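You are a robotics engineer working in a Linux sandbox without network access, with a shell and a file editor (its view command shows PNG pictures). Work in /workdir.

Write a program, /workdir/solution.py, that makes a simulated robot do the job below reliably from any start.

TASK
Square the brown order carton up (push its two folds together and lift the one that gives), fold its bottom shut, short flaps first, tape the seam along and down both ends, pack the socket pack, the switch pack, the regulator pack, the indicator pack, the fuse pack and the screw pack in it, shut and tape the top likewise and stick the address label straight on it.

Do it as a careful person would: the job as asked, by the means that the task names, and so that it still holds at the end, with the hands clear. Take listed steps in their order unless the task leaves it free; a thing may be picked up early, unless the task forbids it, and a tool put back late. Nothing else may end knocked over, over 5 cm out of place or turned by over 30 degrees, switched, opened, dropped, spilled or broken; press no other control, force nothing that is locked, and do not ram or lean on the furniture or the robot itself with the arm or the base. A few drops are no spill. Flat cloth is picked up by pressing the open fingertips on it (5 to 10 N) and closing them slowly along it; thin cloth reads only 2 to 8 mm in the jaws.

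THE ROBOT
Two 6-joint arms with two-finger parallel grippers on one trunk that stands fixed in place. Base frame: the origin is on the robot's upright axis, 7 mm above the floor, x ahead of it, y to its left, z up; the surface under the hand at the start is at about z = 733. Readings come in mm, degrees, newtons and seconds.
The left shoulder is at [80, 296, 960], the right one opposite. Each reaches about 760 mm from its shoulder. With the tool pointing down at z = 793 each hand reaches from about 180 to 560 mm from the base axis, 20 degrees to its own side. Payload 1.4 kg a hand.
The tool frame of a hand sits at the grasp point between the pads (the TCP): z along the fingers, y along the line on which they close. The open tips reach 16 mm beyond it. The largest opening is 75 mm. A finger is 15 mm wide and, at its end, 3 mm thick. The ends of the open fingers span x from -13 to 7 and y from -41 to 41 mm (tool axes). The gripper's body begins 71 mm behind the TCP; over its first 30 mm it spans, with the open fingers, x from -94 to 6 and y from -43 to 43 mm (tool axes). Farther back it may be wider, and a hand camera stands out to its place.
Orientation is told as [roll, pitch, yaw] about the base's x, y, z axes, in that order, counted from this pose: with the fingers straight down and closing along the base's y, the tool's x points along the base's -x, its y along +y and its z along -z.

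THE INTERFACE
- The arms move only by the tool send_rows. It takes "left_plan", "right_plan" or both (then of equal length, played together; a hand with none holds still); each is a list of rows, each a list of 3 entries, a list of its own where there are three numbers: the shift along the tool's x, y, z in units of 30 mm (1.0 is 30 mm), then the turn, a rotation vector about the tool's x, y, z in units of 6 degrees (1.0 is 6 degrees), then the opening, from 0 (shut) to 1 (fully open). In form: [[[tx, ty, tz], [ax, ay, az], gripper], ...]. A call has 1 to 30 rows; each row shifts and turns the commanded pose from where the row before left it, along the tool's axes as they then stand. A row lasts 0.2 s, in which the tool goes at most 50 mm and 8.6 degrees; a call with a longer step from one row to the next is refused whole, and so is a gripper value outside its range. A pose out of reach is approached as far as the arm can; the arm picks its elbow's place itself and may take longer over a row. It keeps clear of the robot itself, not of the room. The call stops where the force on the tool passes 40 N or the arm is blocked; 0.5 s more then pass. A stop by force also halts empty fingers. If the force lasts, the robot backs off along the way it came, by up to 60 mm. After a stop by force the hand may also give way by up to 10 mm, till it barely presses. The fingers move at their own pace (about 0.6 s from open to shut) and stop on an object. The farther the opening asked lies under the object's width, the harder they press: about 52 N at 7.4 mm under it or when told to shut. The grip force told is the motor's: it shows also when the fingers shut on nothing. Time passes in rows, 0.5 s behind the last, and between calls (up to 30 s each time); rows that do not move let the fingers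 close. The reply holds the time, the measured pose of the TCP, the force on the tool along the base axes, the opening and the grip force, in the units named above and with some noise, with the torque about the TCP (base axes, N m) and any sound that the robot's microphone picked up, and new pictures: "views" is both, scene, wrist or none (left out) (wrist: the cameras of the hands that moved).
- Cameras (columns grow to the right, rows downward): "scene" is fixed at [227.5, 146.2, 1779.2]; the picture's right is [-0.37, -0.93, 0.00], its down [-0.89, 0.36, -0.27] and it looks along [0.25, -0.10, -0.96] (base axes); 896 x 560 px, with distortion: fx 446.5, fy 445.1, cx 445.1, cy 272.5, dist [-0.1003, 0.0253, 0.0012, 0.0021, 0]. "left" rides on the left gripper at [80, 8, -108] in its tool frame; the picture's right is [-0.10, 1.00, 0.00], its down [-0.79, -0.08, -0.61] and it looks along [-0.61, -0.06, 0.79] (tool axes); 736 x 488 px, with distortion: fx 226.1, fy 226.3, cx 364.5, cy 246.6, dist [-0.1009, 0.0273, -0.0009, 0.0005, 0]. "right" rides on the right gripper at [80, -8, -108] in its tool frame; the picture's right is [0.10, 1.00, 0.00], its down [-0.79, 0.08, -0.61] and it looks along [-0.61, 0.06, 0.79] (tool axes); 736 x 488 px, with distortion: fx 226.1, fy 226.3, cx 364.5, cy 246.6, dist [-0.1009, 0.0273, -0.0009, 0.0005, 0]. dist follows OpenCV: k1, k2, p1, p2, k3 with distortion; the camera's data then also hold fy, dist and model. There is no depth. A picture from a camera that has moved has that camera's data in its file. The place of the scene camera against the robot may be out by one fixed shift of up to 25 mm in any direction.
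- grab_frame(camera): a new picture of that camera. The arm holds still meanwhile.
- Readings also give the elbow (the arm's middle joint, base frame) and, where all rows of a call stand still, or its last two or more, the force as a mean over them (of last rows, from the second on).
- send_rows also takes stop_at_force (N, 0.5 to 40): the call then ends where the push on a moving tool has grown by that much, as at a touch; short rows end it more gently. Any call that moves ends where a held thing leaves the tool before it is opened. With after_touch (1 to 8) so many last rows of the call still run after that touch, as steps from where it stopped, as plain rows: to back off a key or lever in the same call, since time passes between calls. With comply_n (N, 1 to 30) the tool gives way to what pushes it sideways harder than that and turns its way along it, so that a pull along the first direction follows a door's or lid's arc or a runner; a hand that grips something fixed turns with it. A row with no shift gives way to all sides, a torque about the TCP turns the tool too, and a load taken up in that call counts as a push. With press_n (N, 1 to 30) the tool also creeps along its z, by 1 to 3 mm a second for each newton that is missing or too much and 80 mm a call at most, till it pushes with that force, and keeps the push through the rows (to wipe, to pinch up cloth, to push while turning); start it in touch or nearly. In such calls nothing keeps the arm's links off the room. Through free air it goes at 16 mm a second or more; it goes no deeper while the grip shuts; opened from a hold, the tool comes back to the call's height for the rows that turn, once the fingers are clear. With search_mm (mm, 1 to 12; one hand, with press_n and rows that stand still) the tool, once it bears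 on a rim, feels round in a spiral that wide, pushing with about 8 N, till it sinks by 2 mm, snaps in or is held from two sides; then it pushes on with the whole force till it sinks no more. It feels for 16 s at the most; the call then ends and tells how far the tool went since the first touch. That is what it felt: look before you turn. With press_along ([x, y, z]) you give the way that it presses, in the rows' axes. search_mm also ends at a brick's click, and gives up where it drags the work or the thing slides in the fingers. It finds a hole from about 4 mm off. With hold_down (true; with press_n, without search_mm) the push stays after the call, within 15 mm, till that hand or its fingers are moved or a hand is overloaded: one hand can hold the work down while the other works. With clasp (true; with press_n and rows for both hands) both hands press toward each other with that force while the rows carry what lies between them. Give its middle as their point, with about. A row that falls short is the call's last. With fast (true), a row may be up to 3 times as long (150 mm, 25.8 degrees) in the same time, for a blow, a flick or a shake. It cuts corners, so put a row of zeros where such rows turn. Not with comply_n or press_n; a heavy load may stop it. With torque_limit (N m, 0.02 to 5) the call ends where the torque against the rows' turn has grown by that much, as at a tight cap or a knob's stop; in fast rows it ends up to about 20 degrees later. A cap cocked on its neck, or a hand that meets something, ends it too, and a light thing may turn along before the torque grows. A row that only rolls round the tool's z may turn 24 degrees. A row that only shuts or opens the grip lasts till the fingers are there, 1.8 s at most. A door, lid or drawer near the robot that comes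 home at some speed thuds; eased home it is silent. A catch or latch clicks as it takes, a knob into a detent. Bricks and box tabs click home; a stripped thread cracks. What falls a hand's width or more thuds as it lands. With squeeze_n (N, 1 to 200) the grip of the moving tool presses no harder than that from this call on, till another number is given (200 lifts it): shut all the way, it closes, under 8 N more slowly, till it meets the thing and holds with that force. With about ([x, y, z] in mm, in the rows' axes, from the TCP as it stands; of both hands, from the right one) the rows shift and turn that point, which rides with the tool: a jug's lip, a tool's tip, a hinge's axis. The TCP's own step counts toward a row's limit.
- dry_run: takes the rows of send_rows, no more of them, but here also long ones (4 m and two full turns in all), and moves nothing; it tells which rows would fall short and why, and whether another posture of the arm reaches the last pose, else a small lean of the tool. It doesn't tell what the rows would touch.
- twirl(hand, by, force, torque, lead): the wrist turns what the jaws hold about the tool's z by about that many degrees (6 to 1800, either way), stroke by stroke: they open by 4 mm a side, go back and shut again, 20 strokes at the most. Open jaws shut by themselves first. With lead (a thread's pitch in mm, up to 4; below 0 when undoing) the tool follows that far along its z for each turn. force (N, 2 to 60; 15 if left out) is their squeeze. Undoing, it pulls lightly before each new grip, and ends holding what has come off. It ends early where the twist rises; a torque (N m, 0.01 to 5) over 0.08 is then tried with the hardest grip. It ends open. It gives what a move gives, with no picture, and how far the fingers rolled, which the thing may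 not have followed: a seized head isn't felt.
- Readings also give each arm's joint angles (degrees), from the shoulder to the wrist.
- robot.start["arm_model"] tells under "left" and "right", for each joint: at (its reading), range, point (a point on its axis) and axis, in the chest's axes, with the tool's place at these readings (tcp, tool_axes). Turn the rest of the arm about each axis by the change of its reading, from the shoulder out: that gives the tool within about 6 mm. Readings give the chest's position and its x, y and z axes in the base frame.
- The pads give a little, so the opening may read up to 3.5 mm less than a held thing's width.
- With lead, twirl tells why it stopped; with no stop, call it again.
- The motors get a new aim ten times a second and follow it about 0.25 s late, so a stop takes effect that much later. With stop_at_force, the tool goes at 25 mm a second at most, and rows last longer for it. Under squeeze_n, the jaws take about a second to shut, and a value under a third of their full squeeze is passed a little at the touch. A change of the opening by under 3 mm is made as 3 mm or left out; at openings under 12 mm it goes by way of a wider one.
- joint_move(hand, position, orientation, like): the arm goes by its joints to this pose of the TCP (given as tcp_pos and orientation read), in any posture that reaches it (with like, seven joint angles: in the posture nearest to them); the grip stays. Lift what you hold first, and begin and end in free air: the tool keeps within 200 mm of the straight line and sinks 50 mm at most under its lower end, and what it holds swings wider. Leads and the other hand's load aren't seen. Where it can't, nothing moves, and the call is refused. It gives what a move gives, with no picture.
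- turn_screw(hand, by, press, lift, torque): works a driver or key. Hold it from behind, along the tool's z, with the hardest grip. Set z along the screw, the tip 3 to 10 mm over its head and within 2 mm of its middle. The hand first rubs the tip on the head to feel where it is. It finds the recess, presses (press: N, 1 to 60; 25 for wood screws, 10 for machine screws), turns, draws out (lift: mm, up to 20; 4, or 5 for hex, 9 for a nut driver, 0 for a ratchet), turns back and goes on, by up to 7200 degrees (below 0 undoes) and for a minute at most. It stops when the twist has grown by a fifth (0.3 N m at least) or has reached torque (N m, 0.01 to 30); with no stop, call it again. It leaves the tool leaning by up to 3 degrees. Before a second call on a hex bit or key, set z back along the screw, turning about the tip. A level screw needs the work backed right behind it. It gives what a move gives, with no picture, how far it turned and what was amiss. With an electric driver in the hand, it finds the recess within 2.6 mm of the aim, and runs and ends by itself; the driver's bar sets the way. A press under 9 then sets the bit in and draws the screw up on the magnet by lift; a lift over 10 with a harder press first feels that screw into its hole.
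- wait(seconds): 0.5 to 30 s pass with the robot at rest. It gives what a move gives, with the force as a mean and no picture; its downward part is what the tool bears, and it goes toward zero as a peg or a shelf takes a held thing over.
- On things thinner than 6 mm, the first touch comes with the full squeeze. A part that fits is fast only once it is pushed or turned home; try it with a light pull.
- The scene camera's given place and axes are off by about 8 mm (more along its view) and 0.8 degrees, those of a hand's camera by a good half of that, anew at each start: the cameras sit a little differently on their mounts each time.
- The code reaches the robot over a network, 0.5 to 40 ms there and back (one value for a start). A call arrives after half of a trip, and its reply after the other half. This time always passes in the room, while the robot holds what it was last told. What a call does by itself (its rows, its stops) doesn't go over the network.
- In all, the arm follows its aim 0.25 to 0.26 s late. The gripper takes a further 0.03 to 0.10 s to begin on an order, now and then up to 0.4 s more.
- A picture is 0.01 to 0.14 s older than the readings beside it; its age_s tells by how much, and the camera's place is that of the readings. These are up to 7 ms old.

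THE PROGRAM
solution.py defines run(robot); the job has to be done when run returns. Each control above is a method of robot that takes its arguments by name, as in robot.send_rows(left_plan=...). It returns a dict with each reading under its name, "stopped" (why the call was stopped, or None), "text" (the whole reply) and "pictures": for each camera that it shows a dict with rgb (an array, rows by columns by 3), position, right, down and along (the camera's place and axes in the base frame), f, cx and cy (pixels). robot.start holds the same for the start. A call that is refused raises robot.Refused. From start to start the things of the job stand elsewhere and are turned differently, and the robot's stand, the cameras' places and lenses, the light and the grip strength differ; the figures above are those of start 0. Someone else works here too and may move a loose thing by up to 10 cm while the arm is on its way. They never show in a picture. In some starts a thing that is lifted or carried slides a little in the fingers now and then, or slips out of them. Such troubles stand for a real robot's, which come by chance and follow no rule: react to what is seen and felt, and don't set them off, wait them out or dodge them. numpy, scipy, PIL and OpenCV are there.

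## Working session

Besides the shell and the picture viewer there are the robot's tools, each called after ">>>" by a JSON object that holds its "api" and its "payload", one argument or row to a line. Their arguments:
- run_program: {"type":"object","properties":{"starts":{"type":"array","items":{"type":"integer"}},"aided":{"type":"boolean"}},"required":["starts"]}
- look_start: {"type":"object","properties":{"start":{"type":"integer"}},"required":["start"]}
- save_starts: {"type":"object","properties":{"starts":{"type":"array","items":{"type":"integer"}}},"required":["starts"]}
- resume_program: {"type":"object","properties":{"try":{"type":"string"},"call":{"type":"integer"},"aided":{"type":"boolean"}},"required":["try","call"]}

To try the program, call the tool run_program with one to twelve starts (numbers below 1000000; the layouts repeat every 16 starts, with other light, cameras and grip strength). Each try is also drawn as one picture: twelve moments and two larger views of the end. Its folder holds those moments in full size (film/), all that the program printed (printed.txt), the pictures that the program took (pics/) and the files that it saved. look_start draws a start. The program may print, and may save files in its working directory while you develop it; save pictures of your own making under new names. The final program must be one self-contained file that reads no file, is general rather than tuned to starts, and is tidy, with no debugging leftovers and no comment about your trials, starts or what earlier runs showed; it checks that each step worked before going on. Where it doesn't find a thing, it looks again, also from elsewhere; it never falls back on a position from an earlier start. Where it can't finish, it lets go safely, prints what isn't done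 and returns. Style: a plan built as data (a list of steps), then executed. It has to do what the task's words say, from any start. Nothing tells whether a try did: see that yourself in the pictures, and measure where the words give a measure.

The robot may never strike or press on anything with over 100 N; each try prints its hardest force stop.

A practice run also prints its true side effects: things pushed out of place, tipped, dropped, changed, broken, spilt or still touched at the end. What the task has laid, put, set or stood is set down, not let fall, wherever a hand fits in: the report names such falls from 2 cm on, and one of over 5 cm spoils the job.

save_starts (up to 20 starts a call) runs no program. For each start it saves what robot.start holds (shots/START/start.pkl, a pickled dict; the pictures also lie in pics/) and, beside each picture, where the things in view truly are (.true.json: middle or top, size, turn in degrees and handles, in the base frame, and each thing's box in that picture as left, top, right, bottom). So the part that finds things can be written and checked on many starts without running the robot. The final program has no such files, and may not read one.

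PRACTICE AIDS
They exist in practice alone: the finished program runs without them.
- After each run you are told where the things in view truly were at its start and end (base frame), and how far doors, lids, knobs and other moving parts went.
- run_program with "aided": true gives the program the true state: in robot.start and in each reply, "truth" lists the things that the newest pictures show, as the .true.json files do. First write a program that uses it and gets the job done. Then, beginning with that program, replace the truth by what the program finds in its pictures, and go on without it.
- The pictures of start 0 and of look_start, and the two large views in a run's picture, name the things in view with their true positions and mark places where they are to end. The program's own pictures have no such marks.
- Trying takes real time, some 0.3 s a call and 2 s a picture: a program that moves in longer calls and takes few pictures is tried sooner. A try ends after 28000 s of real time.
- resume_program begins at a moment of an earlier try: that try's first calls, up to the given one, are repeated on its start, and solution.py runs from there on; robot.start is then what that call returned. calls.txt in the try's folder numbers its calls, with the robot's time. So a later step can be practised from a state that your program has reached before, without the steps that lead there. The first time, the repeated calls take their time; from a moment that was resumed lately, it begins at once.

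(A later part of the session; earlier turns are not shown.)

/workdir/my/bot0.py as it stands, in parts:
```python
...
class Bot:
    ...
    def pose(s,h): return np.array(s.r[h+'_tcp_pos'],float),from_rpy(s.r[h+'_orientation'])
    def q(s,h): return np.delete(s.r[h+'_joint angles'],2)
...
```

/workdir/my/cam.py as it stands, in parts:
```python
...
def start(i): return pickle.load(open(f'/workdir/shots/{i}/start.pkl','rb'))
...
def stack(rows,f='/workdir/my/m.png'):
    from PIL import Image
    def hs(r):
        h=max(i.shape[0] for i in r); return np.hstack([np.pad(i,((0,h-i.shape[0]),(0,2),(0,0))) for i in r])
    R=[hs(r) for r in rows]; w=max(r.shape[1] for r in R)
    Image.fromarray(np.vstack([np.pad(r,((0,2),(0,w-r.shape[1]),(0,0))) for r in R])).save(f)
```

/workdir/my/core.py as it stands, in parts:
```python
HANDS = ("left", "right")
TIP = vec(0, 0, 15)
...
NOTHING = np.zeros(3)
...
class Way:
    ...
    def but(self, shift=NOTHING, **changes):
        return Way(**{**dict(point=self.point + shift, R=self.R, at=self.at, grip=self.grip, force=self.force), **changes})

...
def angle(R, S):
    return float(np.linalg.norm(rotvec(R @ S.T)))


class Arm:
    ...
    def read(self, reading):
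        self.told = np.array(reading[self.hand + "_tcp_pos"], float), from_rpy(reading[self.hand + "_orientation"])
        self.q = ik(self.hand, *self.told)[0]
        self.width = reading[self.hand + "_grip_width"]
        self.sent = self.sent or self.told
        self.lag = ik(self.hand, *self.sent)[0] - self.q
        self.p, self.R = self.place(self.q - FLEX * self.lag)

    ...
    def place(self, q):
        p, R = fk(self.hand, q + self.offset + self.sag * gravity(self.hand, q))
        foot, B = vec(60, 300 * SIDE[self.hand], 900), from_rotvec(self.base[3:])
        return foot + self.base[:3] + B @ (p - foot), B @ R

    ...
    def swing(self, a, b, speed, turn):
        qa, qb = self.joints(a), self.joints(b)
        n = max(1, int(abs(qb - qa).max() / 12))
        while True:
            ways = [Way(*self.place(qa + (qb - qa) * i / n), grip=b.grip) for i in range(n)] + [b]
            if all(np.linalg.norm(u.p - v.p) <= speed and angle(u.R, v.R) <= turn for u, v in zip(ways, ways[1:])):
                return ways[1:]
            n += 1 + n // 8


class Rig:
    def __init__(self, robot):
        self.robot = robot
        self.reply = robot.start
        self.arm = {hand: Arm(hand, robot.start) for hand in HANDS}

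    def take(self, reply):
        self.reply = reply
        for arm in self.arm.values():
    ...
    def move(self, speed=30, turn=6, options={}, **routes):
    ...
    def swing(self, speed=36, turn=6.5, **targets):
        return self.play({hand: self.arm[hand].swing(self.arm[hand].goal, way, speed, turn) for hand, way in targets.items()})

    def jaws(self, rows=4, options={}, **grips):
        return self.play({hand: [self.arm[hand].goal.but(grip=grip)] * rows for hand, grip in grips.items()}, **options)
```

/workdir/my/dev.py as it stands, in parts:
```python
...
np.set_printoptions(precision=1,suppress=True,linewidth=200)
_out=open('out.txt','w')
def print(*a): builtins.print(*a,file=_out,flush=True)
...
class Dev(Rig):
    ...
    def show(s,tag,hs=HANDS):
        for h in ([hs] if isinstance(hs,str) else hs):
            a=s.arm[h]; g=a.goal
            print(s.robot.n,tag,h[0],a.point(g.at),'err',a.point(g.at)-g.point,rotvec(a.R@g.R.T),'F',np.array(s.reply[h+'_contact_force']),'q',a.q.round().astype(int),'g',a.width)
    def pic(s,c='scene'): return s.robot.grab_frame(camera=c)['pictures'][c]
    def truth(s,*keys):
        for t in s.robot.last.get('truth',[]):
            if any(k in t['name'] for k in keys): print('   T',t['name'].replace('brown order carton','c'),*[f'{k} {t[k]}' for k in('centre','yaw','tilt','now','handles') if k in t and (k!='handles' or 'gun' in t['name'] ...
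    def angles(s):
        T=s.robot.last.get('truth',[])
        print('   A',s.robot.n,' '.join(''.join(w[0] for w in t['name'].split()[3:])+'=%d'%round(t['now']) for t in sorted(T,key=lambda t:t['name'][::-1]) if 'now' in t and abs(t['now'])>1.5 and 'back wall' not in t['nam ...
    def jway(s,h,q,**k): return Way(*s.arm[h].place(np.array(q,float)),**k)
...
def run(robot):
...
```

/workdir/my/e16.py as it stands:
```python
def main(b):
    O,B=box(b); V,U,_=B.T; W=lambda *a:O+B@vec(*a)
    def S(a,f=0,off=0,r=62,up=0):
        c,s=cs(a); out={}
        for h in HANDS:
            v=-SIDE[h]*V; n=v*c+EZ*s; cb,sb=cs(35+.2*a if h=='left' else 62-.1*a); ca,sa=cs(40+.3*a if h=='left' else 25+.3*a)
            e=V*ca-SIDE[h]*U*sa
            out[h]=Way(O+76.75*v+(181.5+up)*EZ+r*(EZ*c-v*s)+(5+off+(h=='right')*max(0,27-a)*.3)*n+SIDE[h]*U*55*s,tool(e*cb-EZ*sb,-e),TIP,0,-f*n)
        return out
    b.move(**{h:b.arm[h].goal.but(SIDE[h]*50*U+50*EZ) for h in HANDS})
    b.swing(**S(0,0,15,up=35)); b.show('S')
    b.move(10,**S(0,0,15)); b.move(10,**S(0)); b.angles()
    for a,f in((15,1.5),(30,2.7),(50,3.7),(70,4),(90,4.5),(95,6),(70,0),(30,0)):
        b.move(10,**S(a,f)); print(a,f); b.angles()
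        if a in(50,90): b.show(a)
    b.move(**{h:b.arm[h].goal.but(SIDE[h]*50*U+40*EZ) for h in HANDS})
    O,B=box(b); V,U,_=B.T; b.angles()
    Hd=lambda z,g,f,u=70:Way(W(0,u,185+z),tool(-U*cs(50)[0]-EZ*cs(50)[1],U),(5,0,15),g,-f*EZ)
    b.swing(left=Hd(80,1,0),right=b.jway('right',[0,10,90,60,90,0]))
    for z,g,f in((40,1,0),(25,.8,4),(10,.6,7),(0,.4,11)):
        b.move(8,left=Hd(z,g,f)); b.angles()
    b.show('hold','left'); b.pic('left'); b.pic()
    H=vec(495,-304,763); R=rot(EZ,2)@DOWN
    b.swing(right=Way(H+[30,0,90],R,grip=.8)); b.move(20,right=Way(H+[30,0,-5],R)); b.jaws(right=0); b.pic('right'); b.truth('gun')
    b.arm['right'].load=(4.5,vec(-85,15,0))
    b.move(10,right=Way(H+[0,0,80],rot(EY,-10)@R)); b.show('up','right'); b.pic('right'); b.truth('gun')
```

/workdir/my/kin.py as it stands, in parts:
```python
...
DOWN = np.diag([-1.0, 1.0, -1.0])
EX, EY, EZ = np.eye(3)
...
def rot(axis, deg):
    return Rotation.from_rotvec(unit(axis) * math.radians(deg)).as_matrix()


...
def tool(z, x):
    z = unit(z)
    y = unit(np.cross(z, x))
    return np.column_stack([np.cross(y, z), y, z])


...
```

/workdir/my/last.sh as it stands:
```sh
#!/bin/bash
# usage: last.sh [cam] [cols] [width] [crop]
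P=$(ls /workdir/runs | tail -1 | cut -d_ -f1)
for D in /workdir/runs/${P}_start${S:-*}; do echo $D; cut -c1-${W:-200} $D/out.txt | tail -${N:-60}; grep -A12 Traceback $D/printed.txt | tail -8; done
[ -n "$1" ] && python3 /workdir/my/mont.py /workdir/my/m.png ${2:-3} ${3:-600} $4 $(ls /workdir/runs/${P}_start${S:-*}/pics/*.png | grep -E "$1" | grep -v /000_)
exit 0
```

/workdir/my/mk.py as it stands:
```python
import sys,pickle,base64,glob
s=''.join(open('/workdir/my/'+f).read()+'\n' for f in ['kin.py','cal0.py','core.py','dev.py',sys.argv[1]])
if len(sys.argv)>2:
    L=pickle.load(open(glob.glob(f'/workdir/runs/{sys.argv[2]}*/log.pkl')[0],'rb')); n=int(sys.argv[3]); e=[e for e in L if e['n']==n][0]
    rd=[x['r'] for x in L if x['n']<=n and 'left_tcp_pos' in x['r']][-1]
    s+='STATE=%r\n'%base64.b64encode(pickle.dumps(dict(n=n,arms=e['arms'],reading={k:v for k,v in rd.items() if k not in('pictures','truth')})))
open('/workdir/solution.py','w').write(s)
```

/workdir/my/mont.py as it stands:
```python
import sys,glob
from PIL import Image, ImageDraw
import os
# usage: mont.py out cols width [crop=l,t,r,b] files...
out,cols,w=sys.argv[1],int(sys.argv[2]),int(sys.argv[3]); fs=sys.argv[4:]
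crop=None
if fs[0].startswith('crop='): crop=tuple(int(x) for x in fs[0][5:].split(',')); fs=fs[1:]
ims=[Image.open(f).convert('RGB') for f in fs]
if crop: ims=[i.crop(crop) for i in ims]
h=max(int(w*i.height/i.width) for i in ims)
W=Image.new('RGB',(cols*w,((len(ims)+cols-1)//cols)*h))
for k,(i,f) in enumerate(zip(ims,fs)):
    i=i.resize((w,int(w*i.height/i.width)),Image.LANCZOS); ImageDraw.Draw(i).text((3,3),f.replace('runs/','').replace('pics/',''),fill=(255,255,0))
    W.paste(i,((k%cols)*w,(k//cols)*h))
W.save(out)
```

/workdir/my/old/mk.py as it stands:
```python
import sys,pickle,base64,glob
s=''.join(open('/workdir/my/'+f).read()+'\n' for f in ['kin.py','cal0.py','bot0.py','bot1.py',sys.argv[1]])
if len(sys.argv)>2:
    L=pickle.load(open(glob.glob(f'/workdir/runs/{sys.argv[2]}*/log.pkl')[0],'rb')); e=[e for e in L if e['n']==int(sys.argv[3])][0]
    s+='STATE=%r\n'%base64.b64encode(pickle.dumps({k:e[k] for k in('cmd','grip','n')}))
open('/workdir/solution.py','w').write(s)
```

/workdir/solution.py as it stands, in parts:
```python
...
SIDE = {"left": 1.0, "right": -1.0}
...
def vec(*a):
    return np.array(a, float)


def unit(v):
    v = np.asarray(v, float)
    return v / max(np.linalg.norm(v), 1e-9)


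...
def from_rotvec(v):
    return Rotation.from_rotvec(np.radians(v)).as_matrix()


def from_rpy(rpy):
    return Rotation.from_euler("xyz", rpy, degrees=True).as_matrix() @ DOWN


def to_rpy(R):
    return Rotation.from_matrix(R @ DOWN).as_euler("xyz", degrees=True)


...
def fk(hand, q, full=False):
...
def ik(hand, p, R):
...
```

>>> {"api": "resume_program", "payload": {
  "try": "030_start10",
  "call": 69,
  "aided": true
}}

```text
start 10: the program crashed; ended at 113 s after 1 calls; force stops 0; side effects: none; picture: runs/032_start10/film.png
truly, at the start (base frame, mm): brown order carton middle [489.0, 69.0, 736.0], turned -88.0 degrees; socket pack middle [602.0, 272.0, 756.0], turned 158.0 degrees; brown order carton inside top [442.0, 67.0, 813.0], turned -88.0 degrees; switch pack middle [410.0, 289.0, 756.0], turned -162.0 degrees; regulator pack middle [705.0, 265.0, 755.0], turned -99.0 degrees; indicator pack middle [496.0, 355.0, 748.0], turned 168.0 degrees; fuse pack middle [696.0, 123.0, 750.0], turned -18.0 degrees; screw pack middle [704.0, 338.0, 749.0], turned 59.0 degrees; address label middle [525.0, -463.0, 810.0], turned -125.0 degrees; brown order carton back bottom flap middle [404.0, -84.0, 745.0], turned to 0.0 degrees (shut 90.0, open 0.0); brown order carton front bottom flap middle [397.0, 65.0, 736.0], turned to 0.0 degrees (shut 90.0, open 0.0); brown order carton right bottom flap middle [409.0, -119.0, 739.0], turned to -0.0 degrees (shut 90.0, open 0.0); brown order carton left bottom flap middle [400.0, 101.0, 743.0], turned to 0.0 degrees (shut 90.0, open 0.0); brown order carton back wall middle [495.0, -81.0, 745.0], turned to 178.0 degrees (shut 90.0, open 0.0); brown order carton left wall middle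 [487.0, 104.0, 743.0], turned to 2.0 degrees (shut 90.0, open 0.0); brown order carton back top flap middle [586.0, -77.0, 745.0], turned to 0.0 degrees (shut 90.0, open 0.0)
truly, at the end (base frame, mm): brown order carton middle [359.0, 2.0, 863.0], turned -91.0 degrees; socket pack middle [602.0, 272.0, 756.0], turned 158.0 degrees; brown order carton inside top [435.0, 1.0, 911.0], turned -91.0 degrees; switch pack middle [410.0, 289.0, 756.0], turned -162.0 degrees; regulator pack middle [705.0, 265.0, 755.0], turned -99.0 degrees; indicator pack middle [496.0, 355.0, 748.0], turned 168.0 degrees; fuse pack middle [696.0, 123.0, 750.0], turned -18.0 degrees; screw pack middle [704.0, 338.0, 749.0], turned 59.0 degrees; address label middle [525.0, -463.0, 810.0], turned -125.0 degrees; brown order carton left bottom flap middle [436.0, 76.0, 920.0], turned to 79.2 degrees (shut 90.0, open 0.0); brown order carton right bottom flap middle [435.0, -73.0, 920.0], turned to 79.5 degrees (shut 90.0, open 0.0); brown order carton left wall middle [437.0, 113.0, 863.0], turned to 89.9 degrees (shut 90.0, open 0.0); brown order carton right wall middle [434.0, -110.0, 863.0], turned to 89.9 degrees (shut 90.0, open 0.0); brown order carton front bottom flap middle [359.0, 2.0, 955.0], turned to 0.1 degrees (shut 90.0, open 0.0); brown order carton back bottom flap middle [512.0, 1.0, 955.0], turned to -0.0 degrees (shut 90.0, open 0.0); brown order carton back wall middle [512.0, 1.0, 863.0], turned to 90.1 degrees (shut 90.0, open 0.0)
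truly, parts that move: brown order carton back bottom flap turns from 90 (shut) to 0 (open) degrees: 0 at the start, 0 to 0 on the way, -0 at the end; brown order carton front bottom flap turns from 90 (shut) to 0 (open) degrees: 0 at the start, 0 to 0.2 on the way, 0.1 at the end; brown order carton right bottom flap turns from 90 (shut) to 0 (open) degrees: -0 at the start, -0 to 150 on the way, 79.5 at the end; brown order carton left bottom flap turns from 90 (shut) to 0 (open) degrees: 0 at the start, 0 to 149.2 on the way, 79.2 at the end; brown order carton back wall turns from 90 (shut) to 0 (open) degrees: 178 at the start, 45 to 178 on the way, 90.1 at the end; brown order carton left wall turns from 90 (shut) to 0 (open) degrees: 2 at the start, 2 to 135 on the way, 89.9 at the end; brown order carton back top flap turns from 90 (shut) to 0 (open) degrees: 0 at the start, 0 to 1 on the way, 1 at the end; brown order carton left top flap turns from 90 (shut) to 0 (open) degrees: 0 at the start, 0 to 0 on the way, -0 at the end
Traceback (most recent call last):
  File "solution.py", line 301, in run
    try: main(b)
         ~~~~^^^
  File "solution.py", line 316, in main
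    O,B=box(b); V,U,_=B.T; W=lambda *a:O+B@vec(*a)
        ~~~^^^
  File "solution.py", line 310, in box
    b.pic(); T=b.robot.T; l,r=[vec(*T['brown order carton %s wall'%s]['centre']) for s in HANDS]
                                    ~^^^^^^^^^^^^^^^^^^^^^^^^^^^^^^^^
KeyError: 'brown order carton right wall'
```

```bash
cd /workdir/my; ./last.sh 'left|right' 3 540
```

```text
/workdir/runs/032_start10
  File "solution.py", line 301, in run
    try: main(b)
         ~~~~^^^
  File "solution.py", line 316, in main
    O,B=box(b); V,U,_=B.T; W=lambda *a:O+B@vec(*a)
        ~~~^^^
  File "solution.py", line 310, in box
    b.pic(); T=b.robot.T; l,r=[vec(*T['brown order carton %s wall'%s]['centre']) for s in HANDS]Traceback (most recent call last):
  File "/workdir/my/mont.py", line 7, in <module>
    if fs[0].startswith('crop='): crop=tuple(int(x) for x in fs[0][5:].split(',')); fs=fs[1:]
       ~~^^^
IndexError: list index out of range
```

```bash
cd /workdir/my; sed -i 's/O,B=box(b);/O,B=vec(435.5,1.5,734),rot(EZ,-1);/' e16.py; python3 mk.py e16.py 030 69
```

```text
(no output)
```

>>> {"api": "resume_program", "payload": {
  "try": "030_start10",
  "call": 69,
  "aided": true
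}}

```text
start 10: the simulator could not run this start; take another
```

```bash
cd /workdir/my; ./last.sh 'left|right' 3 540
```

```text
/workdir/runs/033_start10Traceback (most recent call last):
  File "/workdir/my/mont.py", line 7, in <module>
    if fs[0].startswith('crop='): crop=tuple(int(x) for x in fs[0][5:].split(',')); fs=fs[1:]
       ~~^^^
IndexError: list index out of range
```

>>> {"api": "resume_program", "payload": {
  "try": "030_start10",
  "call": 69,
  "aided": true
}}

```text
start 10: the simulator could not run this start; take another
```

```bash
cd /workdir/my; ./last.sh 'left|right' 3 540
```

```text
/workdir/runs/034_start10Traceback (most recent call last):
  File "/workdir/my/mont.py", line 7, in <module>
    if fs[0].startswith('crop='): crop=tuple(int(x) for x in fs[0][5:].split(',')); fs=fs[1:]
       ~~^^^
IndexError: list index out of range
```

```bash
cd /workdir/runs; ls -la --time-style=full-iso 031* 032* 033* 034* | cut -c24-; ps -eo pid,etime,cmd | grep -v 'ps -eo' | cut -c1-150 | tail
```

```text
nt  4096 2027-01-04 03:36:39.810360222 +0000 .
nt  4096 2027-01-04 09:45:40.199294066 +0000 ..
nt  4096 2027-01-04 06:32:04.998804156 +0000 .link
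nt     0 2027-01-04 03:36:06.218358805 +0000 out.txt
nt  4096 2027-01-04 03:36:40.623788987 +0000 pics
nt     0 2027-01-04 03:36:05.850358789 +0000 printed.txt
nt 22725 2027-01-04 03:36:05.606579691 +0000 solution.py



nt    4096 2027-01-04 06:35:44.502813415 +0000 .
nt    4096 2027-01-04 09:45:40.199294066 +0000 ..
nt    1393 1970-01-01 00:00:00.000000000 +0000 calls.txt
nt    4096 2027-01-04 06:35:44.498813415 +0000 film
nt 1434363 1970-01-01 00:00:00.000000000 +0000 film.png
nt 1512055 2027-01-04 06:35:34.476559541 +0000 log.pkl
nt       0 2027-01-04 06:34:06.738809291 +0000 out.txt
nt    4096 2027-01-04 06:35:34.457928218 +0000 pics
nt     679 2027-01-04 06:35:34.476559541 +0000 printed.txt
nt   22725 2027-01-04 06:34:06.155277959 +0000 solution.py



nt  4096 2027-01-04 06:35:57.418813960 +0000 .
nt  4096 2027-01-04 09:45:40.199294066 +0000 ..
nt  4096 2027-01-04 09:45:02.287292467 +0000 .link
nt     0 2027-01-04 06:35:56.926813939 +0000 out.txt
nt  4096 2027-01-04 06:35:57.425692126 +0000 pics
nt     0 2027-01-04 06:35:56.723813444 +0000 printed.txt
nt 22771 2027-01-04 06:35:56.434053816 +0000 solution.py



nt  4096 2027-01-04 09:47:04.739297632 +0000 .
nt  4096 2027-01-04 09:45:40.199294066 +0000 ..
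nt  4096 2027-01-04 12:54:07.487770989 +0000 .link
nt     0 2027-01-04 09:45:41.063294103 +0000 out.txt
nt  4096 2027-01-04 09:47:04.747297632 +0000 pics
nt     0 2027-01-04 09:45:40.471825509 +0000 printed.txt
nt 22771 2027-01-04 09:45:40.205706878 +0000 solution.py
 4145    03:09:41 [kworker/1:2-events]
 4257    02:55:28 [kworker/0:1-virtio_vsock]
 4260       20:31 [kworker/0:0-cgroup_pidlist_destroy]
 4261       00:36 [kworker/0:2-cgroup_pidlist_destroy]
 4293       00:35 [kworker/1:0-virtio_vsock]
 4377       00:32 [kdamond.0]
 4382       00:00 bash /dev/fd/3
 4383       00:00 bash /dev/fd/3
 4389       00:00 cut -c1-150
 4390       00:00 tail
```

```bash
cd /workdir/runs; ls -la --time-style=full-iso 03[1234]*/pics | cut -c24-; free -m; uptime
```

```text
t   4096 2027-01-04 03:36:40.623788987 +0000 .
t   4096 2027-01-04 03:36:39.810360222 +0000 ..
t    274 1970-01-01 00:00:00.000000000 +0000 090_scene.json
t 798965 1970-01-01 00:00:00.000000000 +0000 090_scene.png
t    274 1970-01-01 00:00:00.000000000 +0000 091_scene.json
t 798341 1970-01-01 00:00:00.000000000 +0000 091_scene.png



t   4096 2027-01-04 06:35:34.457928218 +0000 .
t   4096 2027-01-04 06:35:44.502813415 +0000 ..
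t    274 1970-01-01 00:00:00.000000000 +0000 086_scene.json
t 798060 1970-01-01 00:00:00.000000000 +0000 086_scene.png
t    274 1970-01-01 00:00:00.000000000 +0000 087_scene.json
t 798039 1970-01-01 00:00:00.000000000 +0000 087_scene.png



t   4096 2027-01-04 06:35:57.425692126 +0000 .
t   4096 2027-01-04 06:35:57.418813960 +0000 ..
t    274 1970-01-01 00:00:00.000000000 +0000 087_scene.json
t 798294 1970-01-01 00:00:00.000000000 +0000 087_scene.png



t   4096 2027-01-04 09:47:04.747297632 +0000 .
t   4096 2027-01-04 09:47:04.739297632 +0000 ..
t    274 1970-01-01 00:00:00.000000000 +0000 086_scene.json
t 798060 1970-01-01 00:00:00.000000000 +0000 086_scene.png
               total        used        free      shared  buff/cache   available
Mem:            3984         259        3813          13          69        3724
Swap:              0           0           0
 12:54:52 up 10:29,  0 users,  load average: 1.34, 1.37, 1.15
```

```bash
cd /workdir/my; python3 - <<'E'
s=open('core.py').read()
a=s.index("        n = max(1, int(abs(qb - qa).max() / 12))"); b=s.index("class Rig")
s=s[:a]+'''        poses = [self.place(qa + (qb - qa) * i / 12) for i in range(13)]
        pace = max(max(np.linalg.norm(u[0] - v[0]) / speed, angle(u[1], v[1]) / turn) for u, v in zip(poses, poses[1:]))
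        n = max(1, math.ceil(12 * pace))
        ways = [Way(*self.place(qa + (qb - qa) * i / n), grip=b.grip) for i in range(1, n + 1)]
        return ways[:-1] + [b.but(ways[-1].p - b.p)]


'''+s[b:]
open('core.py','w').write(s)
s=open('dev.py').read()
s=s.replace("_out=open(","import resource; resource.setrlimit(resource.RLIMIT_CPU,(600,600))\n_out=open(")
open('dev.py','w').write(s)
E
cat > mock.py <<'E'
"""Run /workdir/solution.py against a kinematic mock: catches crashes, limits, body and hand-hand clearance."""
import sys,os,pickle,glob,runpy,resource
resource.setrlimit(resource.RLIMIT_AS,(3<<30,3<<30))
sys.path.insert(0,'/workdir/my'); from kin import *
os.makedirs('/tmp/mock',exist_ok=True); os.chdir('/tmp/mock')
def spheres(h,q):
    p,R,(sh,el,j4,w)=fk(h,q,True); a=math.radians(-SIDE[h]*q[0]); n=vec(-math.sin(a),math.cos(a),0); x0=np.cross(n,unit(w-j4))
    T=[(0,0,10,6),(-12,0,-15,17),(-25,0,-45,30),(-25,20,-80,28),(-25,-20,-80,28),(-68,20,-80,28),(-68,-20,-80,28),(-44,0,-125,33),(80,8*SIDE[h],-108,20),(40,0,-115,8)]
    return np.array([[*(p+R@t[:3]),t[3]] for t in T]+[[*w,33],[*(w-60*x0),38],[*j4,42]]+[[*(j4+(el-j4)*t),38] for t in(.25,.5,.75,1)])
def body(S):
    d=np.linalg.norm(np.maximum(0,np.stack([S[:,0]-125,abs(S[:,1])-405,np.maximum(700-S[:,2],S[:,2]-870)],-1)),axis=-1)
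    return (d-S[:,3]-25).min()
class Mock:
    class Refused(Exception): pass
    def __init__(s,start):
        s.start=start; s.r=dict(start); s.n=0; s.pose={h:(np.array(start[h+'_tcp_pos']),from_rpy(start[h+'_orientation'])) for h in SIDE}
    def send_rows(s,**k):
        s.n+=1; worst=[999,999,999]
        for i in range(max(len(k.get(h+'_plan',[])) for h in SIDE)):
            for h in SIDE:
                if h+'_plan' not in k: continue
                t,a,g=k[h+'_plan'][i]; p,R=s.pose[h]
                if np.linalg.norm(t)*30>50 or np.linalg.norm(a)*6>8.6: raise s.Refused(f'{h} row {i} too long {t} {a}')
                s.pose[h]=p+R@t*30,R@from_rotvec(np.array(a)*6); s.r[h+'_grip_width']=g*75
            S={h:spheres(h,ik(h,*s.pose[h])[0]) for h in SIDE}; A,B=S.values()
            worst=np.minimum(worst,[min(body(A),body(B)),(np.linalg.norm(A[:,None,:3]-B[:,:3],axis=-1)-A[:,3:]-B[:,3]).min(),999])
        if min(worst)<8: G['print']('  mock call',s.n,'body %d hands %d'%tuple(worst[:2]))
        for h in SIDE: s.r[h+'_tcp_pos']=s.pose[h][0].tolist(); s.r[h+'_orientation']=to_rpy(s.pose[h][1]).tolist()
        return s.wait()
    def wait(s,**k): return dict(s.r,stopped=None,text='')
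    def grab_frame(s,camera): return dict(s.wait(),pictures={camera:None})
if __name__=='__main__':
    G=runpy.run_path('/workdir/solution.py'); G=G['run'].__globals__
    st=pickle.load(open('/workdir/shots/10/start.pkl','rb'))
    if G['STATE']:
        import base64; S=pickle.loads(base64.b64decode(G['STATE'])); st={**st,**S['reading']}
    m=Mock(st)
    if G['STATE']: m.pose={h:S['arms'][h]['sent'] for h in SIDE}
    try: G['run'](m)
    finally: os.system("grep -E 'mock|!' out.txt | head -20")
E
cat >> mk.py <<'E'
import subprocess
if subprocess.run('timeout 100 python3 /workdir/my/mock.py 2>&1 | tail -25; exit ${PIPESTATUS[0]}',shell=True,executable='bash').returncode: open('/workdir/solution.py','w').write('def run(robot): pass\n'); print('MOCK FAILED')
E
python3 mk.py e16.py 030 69
```

```text
  !limit right [32. 59. 14. 84. 93.  4.] [505. -22. 987.]
  !limit right [32. 60. 13. 83. 93.  4.] [512. -18. 985.]
  !limit right [33. 60. 13. 82. 94.  5.] [525.  -0. 978.]
  !limit right [32. 60. 13. 82. 92.  3.] [520.  -4. 978.]
  !limit right [-1. 76. 13. 96. 89. -5.] [ 520. -304.  852.]
```

```bash
cd /workdir/my; sed -i 's/62-.1\*a/46+.1*a/; s/max(0,27-a)\*.3/max(0,42-a)*.3/; s/b.swing(right=Way(H+\[30,0,90\],R,grip=.8))/b.swing(right=Way(H+[20,0,70],rot(EY,-15)@R,grip=.8))/' e16.py; python3 mk.py e16.py 030 69
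```

```text
(no output)
```

>>> {"api": "resume_program", "payload": {
  "try": "030_start10",
  "call": 69,
  "aided": true
}}

```text
start 10: the program ran to its end; ended at 146 s after 26 calls; force stops 0; side effects: do carton left bottom is still touched; do carton front bottom is still touched; do gun is still touched; picture: runs/035_start10/film.png
truly, at the start (base frame, mm): brown order carton middle [489.0, 69.0, 736.0], turned -88.0 degrees; socket pack middle [602.0, 272.0, 756.0], turned 158.0 degrees; brown order carton inside top [442.0, 67.0, 813.0], turned -88.0 degrees; switch pack middle [410.0, 289.0, 756.0], turned -162.0 degrees; regulator pack middle [705.0, 265.0, 755.0], turned -99.0 degrees; indicator pack middle [496.0, 355.0, 748.0], turned 168.0 degrees; fuse pack middle [696.0, 123.0, 750.0], turned -18.0 degrees; screw pack middle [704.0, 338.0, 749.0], turned 59.0 degrees; address label middle [525.0, -463.0, 810.0], turned -125.0 degrees; brown order carton back bottom flap middle [404.0, -84.0, 745.0], turned to 0.0 degrees (shut 90.0, open 0.0); brown order carton front bottom flap middle [397.0, 65.0, 736.0], turned to 0.0 degrees (shut 90.0, open 0.0); brown order carton right bottom flap middle [409.0, -119.0, 739.0], turned to -0.0 degrees (shut 90.0, open 0.0); brown order carton left bottom flap middle [400.0, 101.0, 743.0], turned to 0.0 degrees (shut 90.0, open 0.0); brown order carton back wall middle [495.0, -81.0, 745.0], turned to 178.0 degrees (shut 90.0, open 0.0); brown order carton left wall middle [487.0, 104.0, 743.0], turned to 2.0 degrees (shut 90.0, open 0.0); brown order carton back top flap middle [586.0, -77.0, 745.0], turned to 0.0 degrees (shut 90.0, open 0.0)
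truly, at the end (base frame, mm): brown order carton middle [394.0, 16.0, 863.0], turned -118.0 degrees; socket pack middle [602.0, 272.0, 756.0], turned 158.0 degrees; switch pack middle [410.0, 289.0, 756.0], turned -162.0 degrees; regulator pack middle [705.0, 265.0, 755.0], turned -99.0 degrees; indicator pack middle [496.0, 355.0, 748.0], turned 168.0 degrees; fuse pack middle [696.0, 123.0, 750.0], turned -18.0 degrees; screw pack middle [704.0, 338.0, 749.0], turned 59.0 degrees; address label middle [525.0, -463.0, 810.0], turned -125.0 degrees; brown order carton left bottom flap middle [495.0, 42.0, 914.0], turned to 88.6 degrees (shut 90.0, open 0.0); brown order carton front bottom flap middle [396.0, 15.0, 955.0], turned to 3.3 degrees (shut 90.0, open 0.0); red tape gun middle [553.0, -283.0, 854.0], turned 2.0 degrees; brown order carton left wall middle [514.0, 75.0, 863.0], turned to 88.1 degrees (shut 90.0, open 0.0); brown order carton back bottom flap middle [525.0, -60.0, 955.0], turned to 4.3 degrees (shut 90.0, open 0.0); brown order carton right bottom flap middle [426.0, -89.0, 920.0], turned to 79.0 degrees (shut 90.0, open 0.0); brown order carton left top flap middle [514.0, 75.0, 776.0], turned to -0.0 degrees (shut 90.0, open 0.0); brown order carton front top flap middle [393.0, 16.0, 772.0], turned to -1.7 degrees (shut 90.0, open 0.0)
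truly, parts that move: brown order carton back bottom flap turns from 90 (shut) to 0 (open) degrees: 0 at the start, 0 to 16.1 on the way, 4.3 at the end; brown order carton front bottom flap turns from 90 (shut) to 0 (open) degrees: 0 at the start, 0 to 15.4 on the way, 3.3 at the end; brown order carton right bottom flap turns from 90 (shut) to 0 (open) degrees: -0 at the start, -0 to 150 on the way, 79 at the end; brown order carton left bottom flap turns from 90 (shut) to 0 (open) degrees: 0 at the start, 0 to 149.2 on the way, 88.6 at the end; brown order carton back wall turns from 90 (shut) to 0 (open) degrees: 178 at the start, 45 to 178 on the way, 91.9 at the end; brown order carton left wall turns from 90 (shut) to 0 (open) degrees: 2 at the start, 2 to 135 on the way, 88.1 at the end; brown order carton back top flap turns from 90 (shut) to 0 (open) degrees: 0 at the start, 0 to 1.2 on the way, 0.1 at the end; brown order carton left top flap turns from 90 (shut) to 0 (open) degrees: 0 at the start, 0 to 0 on the way, -0 at the end
```

```bash
cd /workdir/my; ./last.sh 'left|right' 3 540
```

```text
/workdir/runs/035_start10
71 S l [ 339.     2.5 1011.4] err [ 0.3 -0.8 -1. ] [-0.2 -0.2 -0. ] F [ 1.6 -1.8  1.5] q [ 50 -11 120  14  98   6] g 0.0
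71 S r [ 545.8    1.2 1014.7] err [1.  1.6 2.2] [ 0.3 -0.2 -0. ] F [-4.4 -2.8 -2.1] q [32 43 44 53 95  3] g 0.0
   A 73 lw=88 lbf=79 rbf=79 [([355.0, 2.0, 863.0], -89.0, 90)]
15 1.5
   A 74 lw=89 bbf=9 lbf=79 rbf=80 fbf=8 [([357.0, 8.0, 863.0], -98.0, 90)]
30 2.7
   A 75 lw=90 bbf=15 lbf=79 rbf=80 fbf=9 [([362.0, 12.0, 863.0], -112.0, 90)]
50 3.7
   A 76 lw=90 bbf=16 lbf=79 rbf=80 fbf=8 [([362.0, 17.0, 863.0], -122.0, 90)]
76 50 l [381.6  61.1 934.5] err [-22.2  16.9 -24.6] [4.6 6.3 0.6] F [-7.6  3.  -0.3] q [ 32   5 112  27  74 -17] g 0.0
76 50 r [496.2 -49.6 983.3] err [29.  -8.4 24.1] [ 0.3 -6.8 -2.8] F [ 6.3 -2.2  6.2] q [ 29  22  85  33  86 -10] g 0.0
70 4
   A 77 lw=90 bbf=16 lbf=79 rbf=80 fbf=12 ftf=-2 [([364.0, 16.0, 863.0], -122.0, 90)]
90 4.5
   A 78 lw=90 bbf=16 lbf=79 rbf=80 fbf=15 ftf=-4 [([374.0, 10.0, 863.0], -122.0, 90)]
78 90 l [398.2  62.7 918.9] err [-23.5   5.9  -1.6] [ 0.9  4.6 -0.7] F [-7.5  3.6  6.7] q [ 28  15 102  36  66 -33] g 0.0
78 90 r [507.2 -54.2 983.7] err [57.9 -0.4 63.2] [  3.3 -15.7  -3.1] F [ 1.9 -2.5 12.5] q [ 27  21  89  27  80 -23] g 0.0
95 6
   A 79 lw=90 bbf=16 lbf=80 rbf=80 fbf=15 ftf=-4 [([377.0, 8.0, 863.0], -122.0, 91)]
70 0
   A 80 lw=90 bbf=16 lbf=80 rbf=80 fbf=10 [([375.0, 26.0, 863.0], -129.0, 90)]
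30 0
   A 81 lw=90 bbf=15 lbf=79 rbf=79 fbf=6 [([380.0, 39.0, 863.0], -128.0, 90)]
   A 82 lw=88 bbf=5 lbf=79 rbf=79 fbf=3 [([372.0, 43.0, 863.0], -133.0, 90)]
   A 84 lw=88 bbf=5 lbf=79 rbf=79 fbf=3 [([374.0, 41.0, 863.0], -134.0, 90)]
   A 85 lw=88 bbf=5 lbf=79 rbf=79 fbf=3 [([381.0, 41.0, 863.0], -136.0, 90)]
   A 86 lw=88 bbf=5 lbf=83 rbf=79 fbf=3 [([380.0, 34.0, 863.0], -132.0, 90)]
   A 87 lw=88 bbf=4 lbf=88 rbf=79 fbf=3 [([394.0, 16.0, 863.0], -118.0, 90)]
87 hold l [437.5  78.  918.3] err [ 0.8  6.5 -0.7] [ 1.4 -0.2  0.2] F [-0.9  1.2 14.2] q [ 22  25  87  51  55 -63] g 30.1
   T red tape gun centre [594.0, -283.0, 764.0] yaw 2.0 tilt 0 handles [[501.0, -303.0, 764.0]]
94 up r [ 492.7 -303.   838.2] err [-2.3  1.  -4.8] [0.2 0.5 0.4] F [ 3.6  0.5 -5.1] q [ 0 46 73 56 89 -5] g 21.8
   T red tape gun centre [553.0, -283.0, 854.0] yaw 2.0 tilt 10 handles [[462.0, -303.0, 838.0]]
```

```bash
cd /workdir/my; cat > an13.py <<'E'
from kin import *
from mock import spheres,body
import itertools
def cs(a): return math.cos(math.radians(a)),math.sin(math.radians(a))
np.set_printoptions(precision=0,suppress=True,linewidth=200)
def poses(c,yaw,beta,rev,h,P,gx=35):
    T=vec(*cs(yaw),0); N=np.cross(EZ,T); Rg=rot(EY,-beta)@rot(EZ,180*rev)@DOWN
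    for u,z,tau in P:
        X=-EZ*cs(tau)[0]-T*cs(tau)[1]; G=np.column_stack([X,np.cross(N,X),N])
        yield vec(*c,740+h+z)+u*T+G@vec(gx-234,32,-5),G@Rg
P=[(-126,-50,-12),(-126,8,-12),(0,13,20),(126,8,55),(126,-50,58),(130,-50,35)]
def score(hand,*a):
    m=99
    for p,R in poses(*a):
        q,k=ik(hand,p,R); m=min(m,k)
        if m<-5: return m
        m=min(m,body(spheres(hand,q))/2)
    return m
if __name__=='__main__':
  for hand,rev in(('right',0),('right',1),('left',0)):
    for yaw in range(30,211,15):
        best=(-99,)
        for x,y,beta in itertools.product((330,380,430,480),(-150,-75,0,75,150),(-15,0,15,30,45,60)):
            m=score(hand,(x,y),yaw,beta,rev,185,P)
            if m>best[0] and m>-5: m=min(m,score(hand,(x,y),yaw,beta,rev,113,P)); best=max(best,(round(m),x,y,beta))
        if best[0]>-5: print(hand,rev,yaw,best,flush=True)
E
timeout 500 python3 an13.py; python3 - <<'E'
import pickle
for i in range(16):
    s=pickle.load(open(f'/workdir/shots/{i}/start.pkl','rb'))
    import json,glob
    for f in glob.glob(f'/workdir/shots/{i}/pics/*.true.json'):
        J=json.load(open(f)); J=J if isinstance(J,list) else J.get('things',J)
        g=[t for t in J if 'gun' in t['name']]
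        if g: print(i,g[0]['handles'],g[0]['yaw']); break
E
```

```text
right 1 75 (3, 430, -150, 0)
right 1 90 (23, 480, -150, 0)
right 1 105 (27, 480, -75, 0)
right 1 120 (33, 480, -150, 15)
right 1 135 (27, 480, 75, 15)
right 1 150 (11, 480, 75, 0)
right 1 165 (4, 430, 75, 0)
2 [[291.0, -236.0, 779.0]] -7.0
4 [[424.0, -172.0, 777.0]] 3.0
11 [[528.0, -161.0, 776.0]] 19.0
13 [[463.0, -209.0, 773.0]] 2.0
```

```bash
cd /workdir/my; cat > e16.py <<'E'
def main(b):
    def P(O,yaw,half,z,a=0,f=0,off=0,r=0,skew=0,dp=.1):
        c,s=cs(a); cb,sb=cs(30+dp*a); out={}
        for h in HANDS:
            u=SIDE[h]*rot(EZ,yaw)@EY; n=u*c+EZ*s; e=rot(EZ,-skew)@u
            out[h]=Way(O+half*u+z*EZ+r*(EZ*c-u*s)+(5+off)*n,tool(-e*cb-EZ*sb+.15*EX,e),TIP,0,-f*n)
        return out
    O=vec(435.5,1.5,734)
    b.move(**P(O,0,111.75,225,off=30)); b.move(**P(O,0,111.75,155,off=20)); b.move(8,**P(O,0,111.75,155)); b.move(**P(O,0,111.75,155,f=3))
    for y in (10,20,30,40,50):
        Q=O+vec(15,50,0)*y/50
        b.move(8,4,left=P(Q,y,111.75,155,f=3,skew=y*.2)['left'],right=P(Q,y,111.75,155,f=3,skew=y*.6)['right']); b.angles()
    b.show('yawed'); O=Q
    b.move(**{h:b.arm[h].goal.but(force=NOTHING) for h in HANDS})
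    b.move(**{h:b.arm[h].goal.but(SIDE[h]*30*rot(EZ,50)@EY) for h in HANDS}); b.angles()
    S=lambda a,f=0,off=0:dict(left=P(O,-40,76.75,181.5,a,f,off,62,-32)['left'],right=P(O,-40,76.75,181.5,a,f,off,62,-10)['right'])
    b.move(left=[b.arm['left'].goal.but(70*EY),S(0,0,110)['left']],right=[b.arm['right'].goal.but(-70*EY-30*EX),S(0,0,80)['right']])
    b.move(**S(0,0,15)); b.move(8,**S(0)); b.angles()
    for a,f in((15,1.5),(30,2.7),(50,3.7),(70,4),(90,4.5),(95,6),(70,0),(30,0)):
        b.move(10,**S(a,f)); print(a,f); b.angles()
        if a in(50,90): b.show(a)
    b.move(**S(30,0,50)); b.pic(); b.angles()
    U=rot(EZ,50)@EY
    Hd=lambda z,g,f,u=80:Way(O+u*U+(185+z)*EZ,tool(-U*cs(45)[0]-EZ*cs(45)[1],U),(5,0,15),g,-f*EZ)
    b.swing(left=Hd(85,1,0),right=b.jway('right',[0,10,90,60,90,0]))
    for z,g,f in((40,1,0),(25,.8,4),(10,.6,7),(0,.4,11)):
        b.move(8,left=Hd(z,g,f)); b.angles()
    b.show('hold','left'); b.pic('left')
    A=b.arm['right']
    def G(H,yaw,rev,up=0,grip=None,gx=45):
        R=rot(EZ,yaw); return Way(H+R@vec(gx,0,-5)+up*EZ,R@rot(EZ,180*rev)@DOWN,grip=grip)
    H=vec(495,-304,763); w=G(H,2,0,gx=30)
    b.swing(right=w.but(vec(-10,0,70),R=rot(EY,-15)@w.R,grip=.8)); b.move(20,right=w); b.jaws(right=0); b.pic('right'); b.truth('gun')
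    A.load=(4.5,vec(-85,15,0)); H=vec(410,-390,763)
    b.move(15,right=[G(vec(460,-304,763),2,0,40,gx=30),G(H,58,0,40,gx=30)]); b.pic('right'); b.truth('gun'); b.move(8,right=G(H,58,0,gx=30)); A.load=(0,NOTHING); b.jaws(2,right=0); b.jaws(right=.8)
    b.move(right=G(H,58,0,70,gx=30)); b.pic('right'); b.truth('gun'); b.swing(right=G(H,58,1,70)); b.pic('right'); b.show('rev','right')
    b.move(15,right=G(H,58,1)); b.jaws(right=0); b.pic('right'); b.truth('gun'); A.load=(4.5,vec(70,-15,0))
    b.move(15,right=G(H,58,1,100)); b.pic('right'); b.truth('gun'); b.show('up','right')
E
python3 mk.py e16.py 030 69
```

```text
  !limit right [  13.   77.   13.   90.   29. -106.] [563. -43. 889.]
  !limit left [  -3.   66.   13.  104.   31. -113.] [574. 198. 978.]
  !limit right [  11.   76.   13.   94.   29. -110.] [553. -66. 889.]
Traceback (most recent call last):
  File "/workdir/my/mock.py", line 39, in <module>
    try: G['run'](m)
         ~~~~~~~~^^^
  File "/workdir/solution.py", line 301, in run
    try: main(b)
         ~~~~^^^
  File "/workdir/solution.py", line 331, in main
    b.move(left=[b.arm['left'].goal.but(70*EY),S(0,0,110)['left']],right=[b.arm['right'].goal.but(-70*EY-30*EX),S(0,0,80)['right']])
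    ~~~~~~^^^^^^^^^^^^^^^^^^^^^^^^^^^^^^^^^^^^^^^^^^^^^^^^^^^^^^^^^^^^^^^^^^^^^^^^^^^^^^^^^^^^^^^^^^^^^^^^^^^^^^^^^^^^^^^^^^^^^^^^^^
  File "/workdir/solution.py", line 246, in move
    return self.play(paths, **options)
           ~~~~~~~~~^^^^^^^^^^^^^^^^^^
  File "/workdir/solution.py", line 229, in play
    self.take(self.robot.send_rows(**plans, **options))
              ~~~~~~~~~~~~~~~~~~~~^^^^^^^^^^^^^^^^^^^^
  File "/workdir/solution.py", line 265, in call
    r=getattr(s.robot,name)(**kw); s.n+=1; s.last=r
  File "/workdir/my/mock.py", line 23, in send_rows
    if np.linalg.norm(t)*30>50 or np.linalg.norm(a)*6>8.6: raise s.Refused(f'{h} row {i} too long {t} {a}')
                                                           ^^^^^^^^^^^^^^^^^^^^^^^^^^^^^^^^^^^^^^^^^^^^^^^^
Mock.Refused: left row 11 too long [0.7184130741861129, 2.1737062470211446, 0.2098012726667485] [-0.27107550117535834, 0.3105950886210346, 2.338505541558194]
MOCK FAILED
```

```bash
cd /workdir/my; cat > an14.py <<'E'
from an13 import *
for yaw in (105,120,135,150):
    print('T',yaw)
    for x in(370,400,430,460):
        print(x,[max((round(min(score('right',(x,y),yaw,beta,1,h,P) for h in(185,113))),beta) for beta in(0,15,30,45)) for y in(-150,-100,-50,0,50,100)])
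E
timeout 500 python3 an14.py
sed -i 's/vec(15,50,0)\*y\/50/vec(-35,10,0)*y\/40/; s/(10,20,30,40,50)/(10,20,30,40)/; s/rot(EZ,50)/rot(EZ,40)/g; s/P(O,-40,/P(O,-50,/g; s/62,-32)/62,-46)/; s/skew=y\*.6/skew=y*.8/; s/S(0,0,110)\[.left.\]/S(0,0,50)["left"].but(50*EY)/' e16.py; python3 mk.py e16.py 030 69
```

```text
T 105
370 [(13, 15), (12, 15), (11, 0), (11, 0), (-17, 0), (-65, 0)]
400 [(16, 15), (15, 15), (12, 0), (13, 0), (-21, 0), (-69, 0)]
430 [(19, 15), (17, 15), (17, 0), (18, 0), (-27, 0), (-74, 0)]
460 [(23, 0), (24, 0), (25, 0), (12, 0), (-34, 0), (-81, 0)]
T 120
370 [(10, 30), (10, 30), (7, 0), (7, 0), (7, 0), (6, 0)]
400 [(14, 30), (14, 30), (13, 15), (13, 15), (11, 0), (4, 0)]
430 [(26, 15), (25, 15), (25, 15), (24, 15), (11, 0), (1, 0)]
460 [(29, 15), (29, 15), (28, 15), (27, 15), (13, 0), (-3, 0)]
T 135
370 [(10, 30), (10, 30), (10, 30), (10, 30), (1, 15), (1, 15)]
400 [(10, 30), (10, 30), (10, 30), (10, 30), (6, 30), (4, 15)]
430 [(12, 15), (13, 30), (13, 30), (13, 30), (12, 15), (12, 15)]
460 [(20, 15), (20, 15), (20, 15), (20, 15), (20, 15), (20, 15)]
T 150
370 [(1, 15), (1, 30), (9, 30), (10, 30), (7, 30), (1, 15)]
400 [(2, 15), (2, 15), (2, 15), (4, 0), (4, 0), (4, 0)]
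430 [(6, 15), (10, 15), (10, 15), (10, 15), (10, 15), (10, 15)]
460 [(-16, 0), (-4, 15), (3, 15), (7, 0), (8, 0), (8, 0)]
```

>>> {"api": "resume_program", "payload": {
  "try": "030_start10",
  "call": 69,
  "aided": true
}}

```text
start 10: the program ran to its end; ended at 173 s after 47 calls; force stops 0; side effects: do carton front bottom is still touched; do gun is still touched; picture: runs/036_start10/film.png
truly, at the start (base frame, mm): brown order carton middle [489.0, 69.0, 736.0], turned -88.0 degrees; socket pack middle [602.0, 272.0, 756.0], turned 158.0 degrees; brown order carton inside top [442.0, 67.0, 813.0], turned -88.0 degrees; switch pack middle [410.0, 289.0, 756.0], turned -162.0 degrees; regulator pack middle [705.0, 265.0, 755.0], turned -99.0 degrees; indicator pack middle [496.0, 355.0, 748.0], turned 168.0 degrees; fuse pack middle [696.0, 123.0, 750.0], turned -18.0 degrees; screw pack middle [704.0, 338.0, 749.0], turned 59.0 degrees; address label middle [525.0, -463.0, 810.0], turned -125.0 degrees; brown order carton back bottom flap middle [404.0, -84.0, 745.0], turned to 0.0 degrees (shut 90.0, open 0.0); brown order carton front bottom flap middle [397.0, 65.0, 736.0], turned to 0.0 degrees (shut 90.0, open 0.0); brown order carton right bottom flap middle [409.0, -119.0, 739.0], turned to -0.0 degrees (shut 90.0, open 0.0); brown order carton left bottom flap middle [400.0, 101.0, 743.0], turned to 0.0 degrees (shut 90.0, open 0.0); brown order carton back wall middle [495.0, -81.0, 745.0], turned to 178.0 degrees (shut 90.0, open 0.0); brown order carton left wall middle [487.0, 104.0, 743.0], turned to 2.0 degrees (shut 90.0, open 0.0); brown order carton back top flap middle [586.0, -77.0, 745.0], turned to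 0.0 degrees (shut 90.0, open 0.0)
truly, at the end (base frame, mm): brown order carton middle [366.0, 74.0, 863.0], turned -76.0 degrees; socket pack middle [602.0, 272.0, 756.0], turned 158.0 degrees; brown order carton inside top [438.0, 92.0, 914.0], turned -76.0 degrees; switch pack middle [410.0, 289.0, 756.0], turned -162.0 degrees; regulator pack middle [705.0, 265.0, 755.0], turned -99.0 degrees; indicator pack middle [496.0, 355.0, 748.0], turned 168.0 degrees; fuse pack middle [696.0, 123.0, 750.0], turned -18.0 degrees; screw pack middle [704.0, 338.0, 749.0], turned 59.0 degrees; address label middle [525.0, -463.0, 810.0], turned -125.0 degrees; brown order carton front bottom flap middle [358.0, 72.0, 954.0], turned to -5.5 degrees (shut 90.0, open 0.0); red tape gun middle [440.0, -299.0, 866.0], turned 58.0 degrees; brown order carton left bottom flap middle [419.0, 161.0, 924.0], turned to 78.9 degrees (shut 90.0, open 0.0); brown order carton right bottom flap middle [458.0, 17.0, 924.0], turned to 79.2 degrees (shut 90.0, open 0.0); brown order carton back bottom flap middle [512.0, 104.0, 962.0], turned to -0.3 degrees (shut 90.0, open 0.0); brown order carton left wall middle [414.0, 198.0, 867.0], turned to 87.3 degrees (shut 90.0, open 0.0); brown order carton right wall middle [468.0, -19.0, 867.0], turned to 87.3 degrees (shut 90.0, open 0.0)
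truly, parts that move: brown order carton back bottom flap turns from 90 (shut) to 0 (open) degrees: 0 at the start, -0.3 to 0 on the way, -0.3 at the end; brown order carton front bottom flap turns from 90 (shut) to 0 (open) degrees: 0 at the start, -6.4 to 0.1 on the way, -5.5 at the end; brown order carton right bottom flap turns from 90 (shut) to 0 (open) degrees: -0 at the start, -0 to 79.5 on the way, 79.2 at the end; brown order carton left bottom flap turns from 90 (shut) to 0 (open) degrees: 0 at the start, 0 to 88 on the way, 78.9 at the end; brown order carton back wall turns from 90 (shut) to 0 (open) degrees: 178 at the start, 90.1 to 178 on the way, 92.7 at the end; brown order carton left wall turns from 90 (shut) to 0 (open) degrees: 2 at the start, 2 to 89.9 on the way, 87.3 at the end; brown order carton back top flap turns from 90 (shut) to 0 (open) degrees: 0 at the start, 0 to 0 on the way, 0 at the end; brown order carton right wall turns from 90 (shut) to 0 (open) degrees: 89.9 at the start, 87.3 to 89.9 on the way, 87.3 at the end
```

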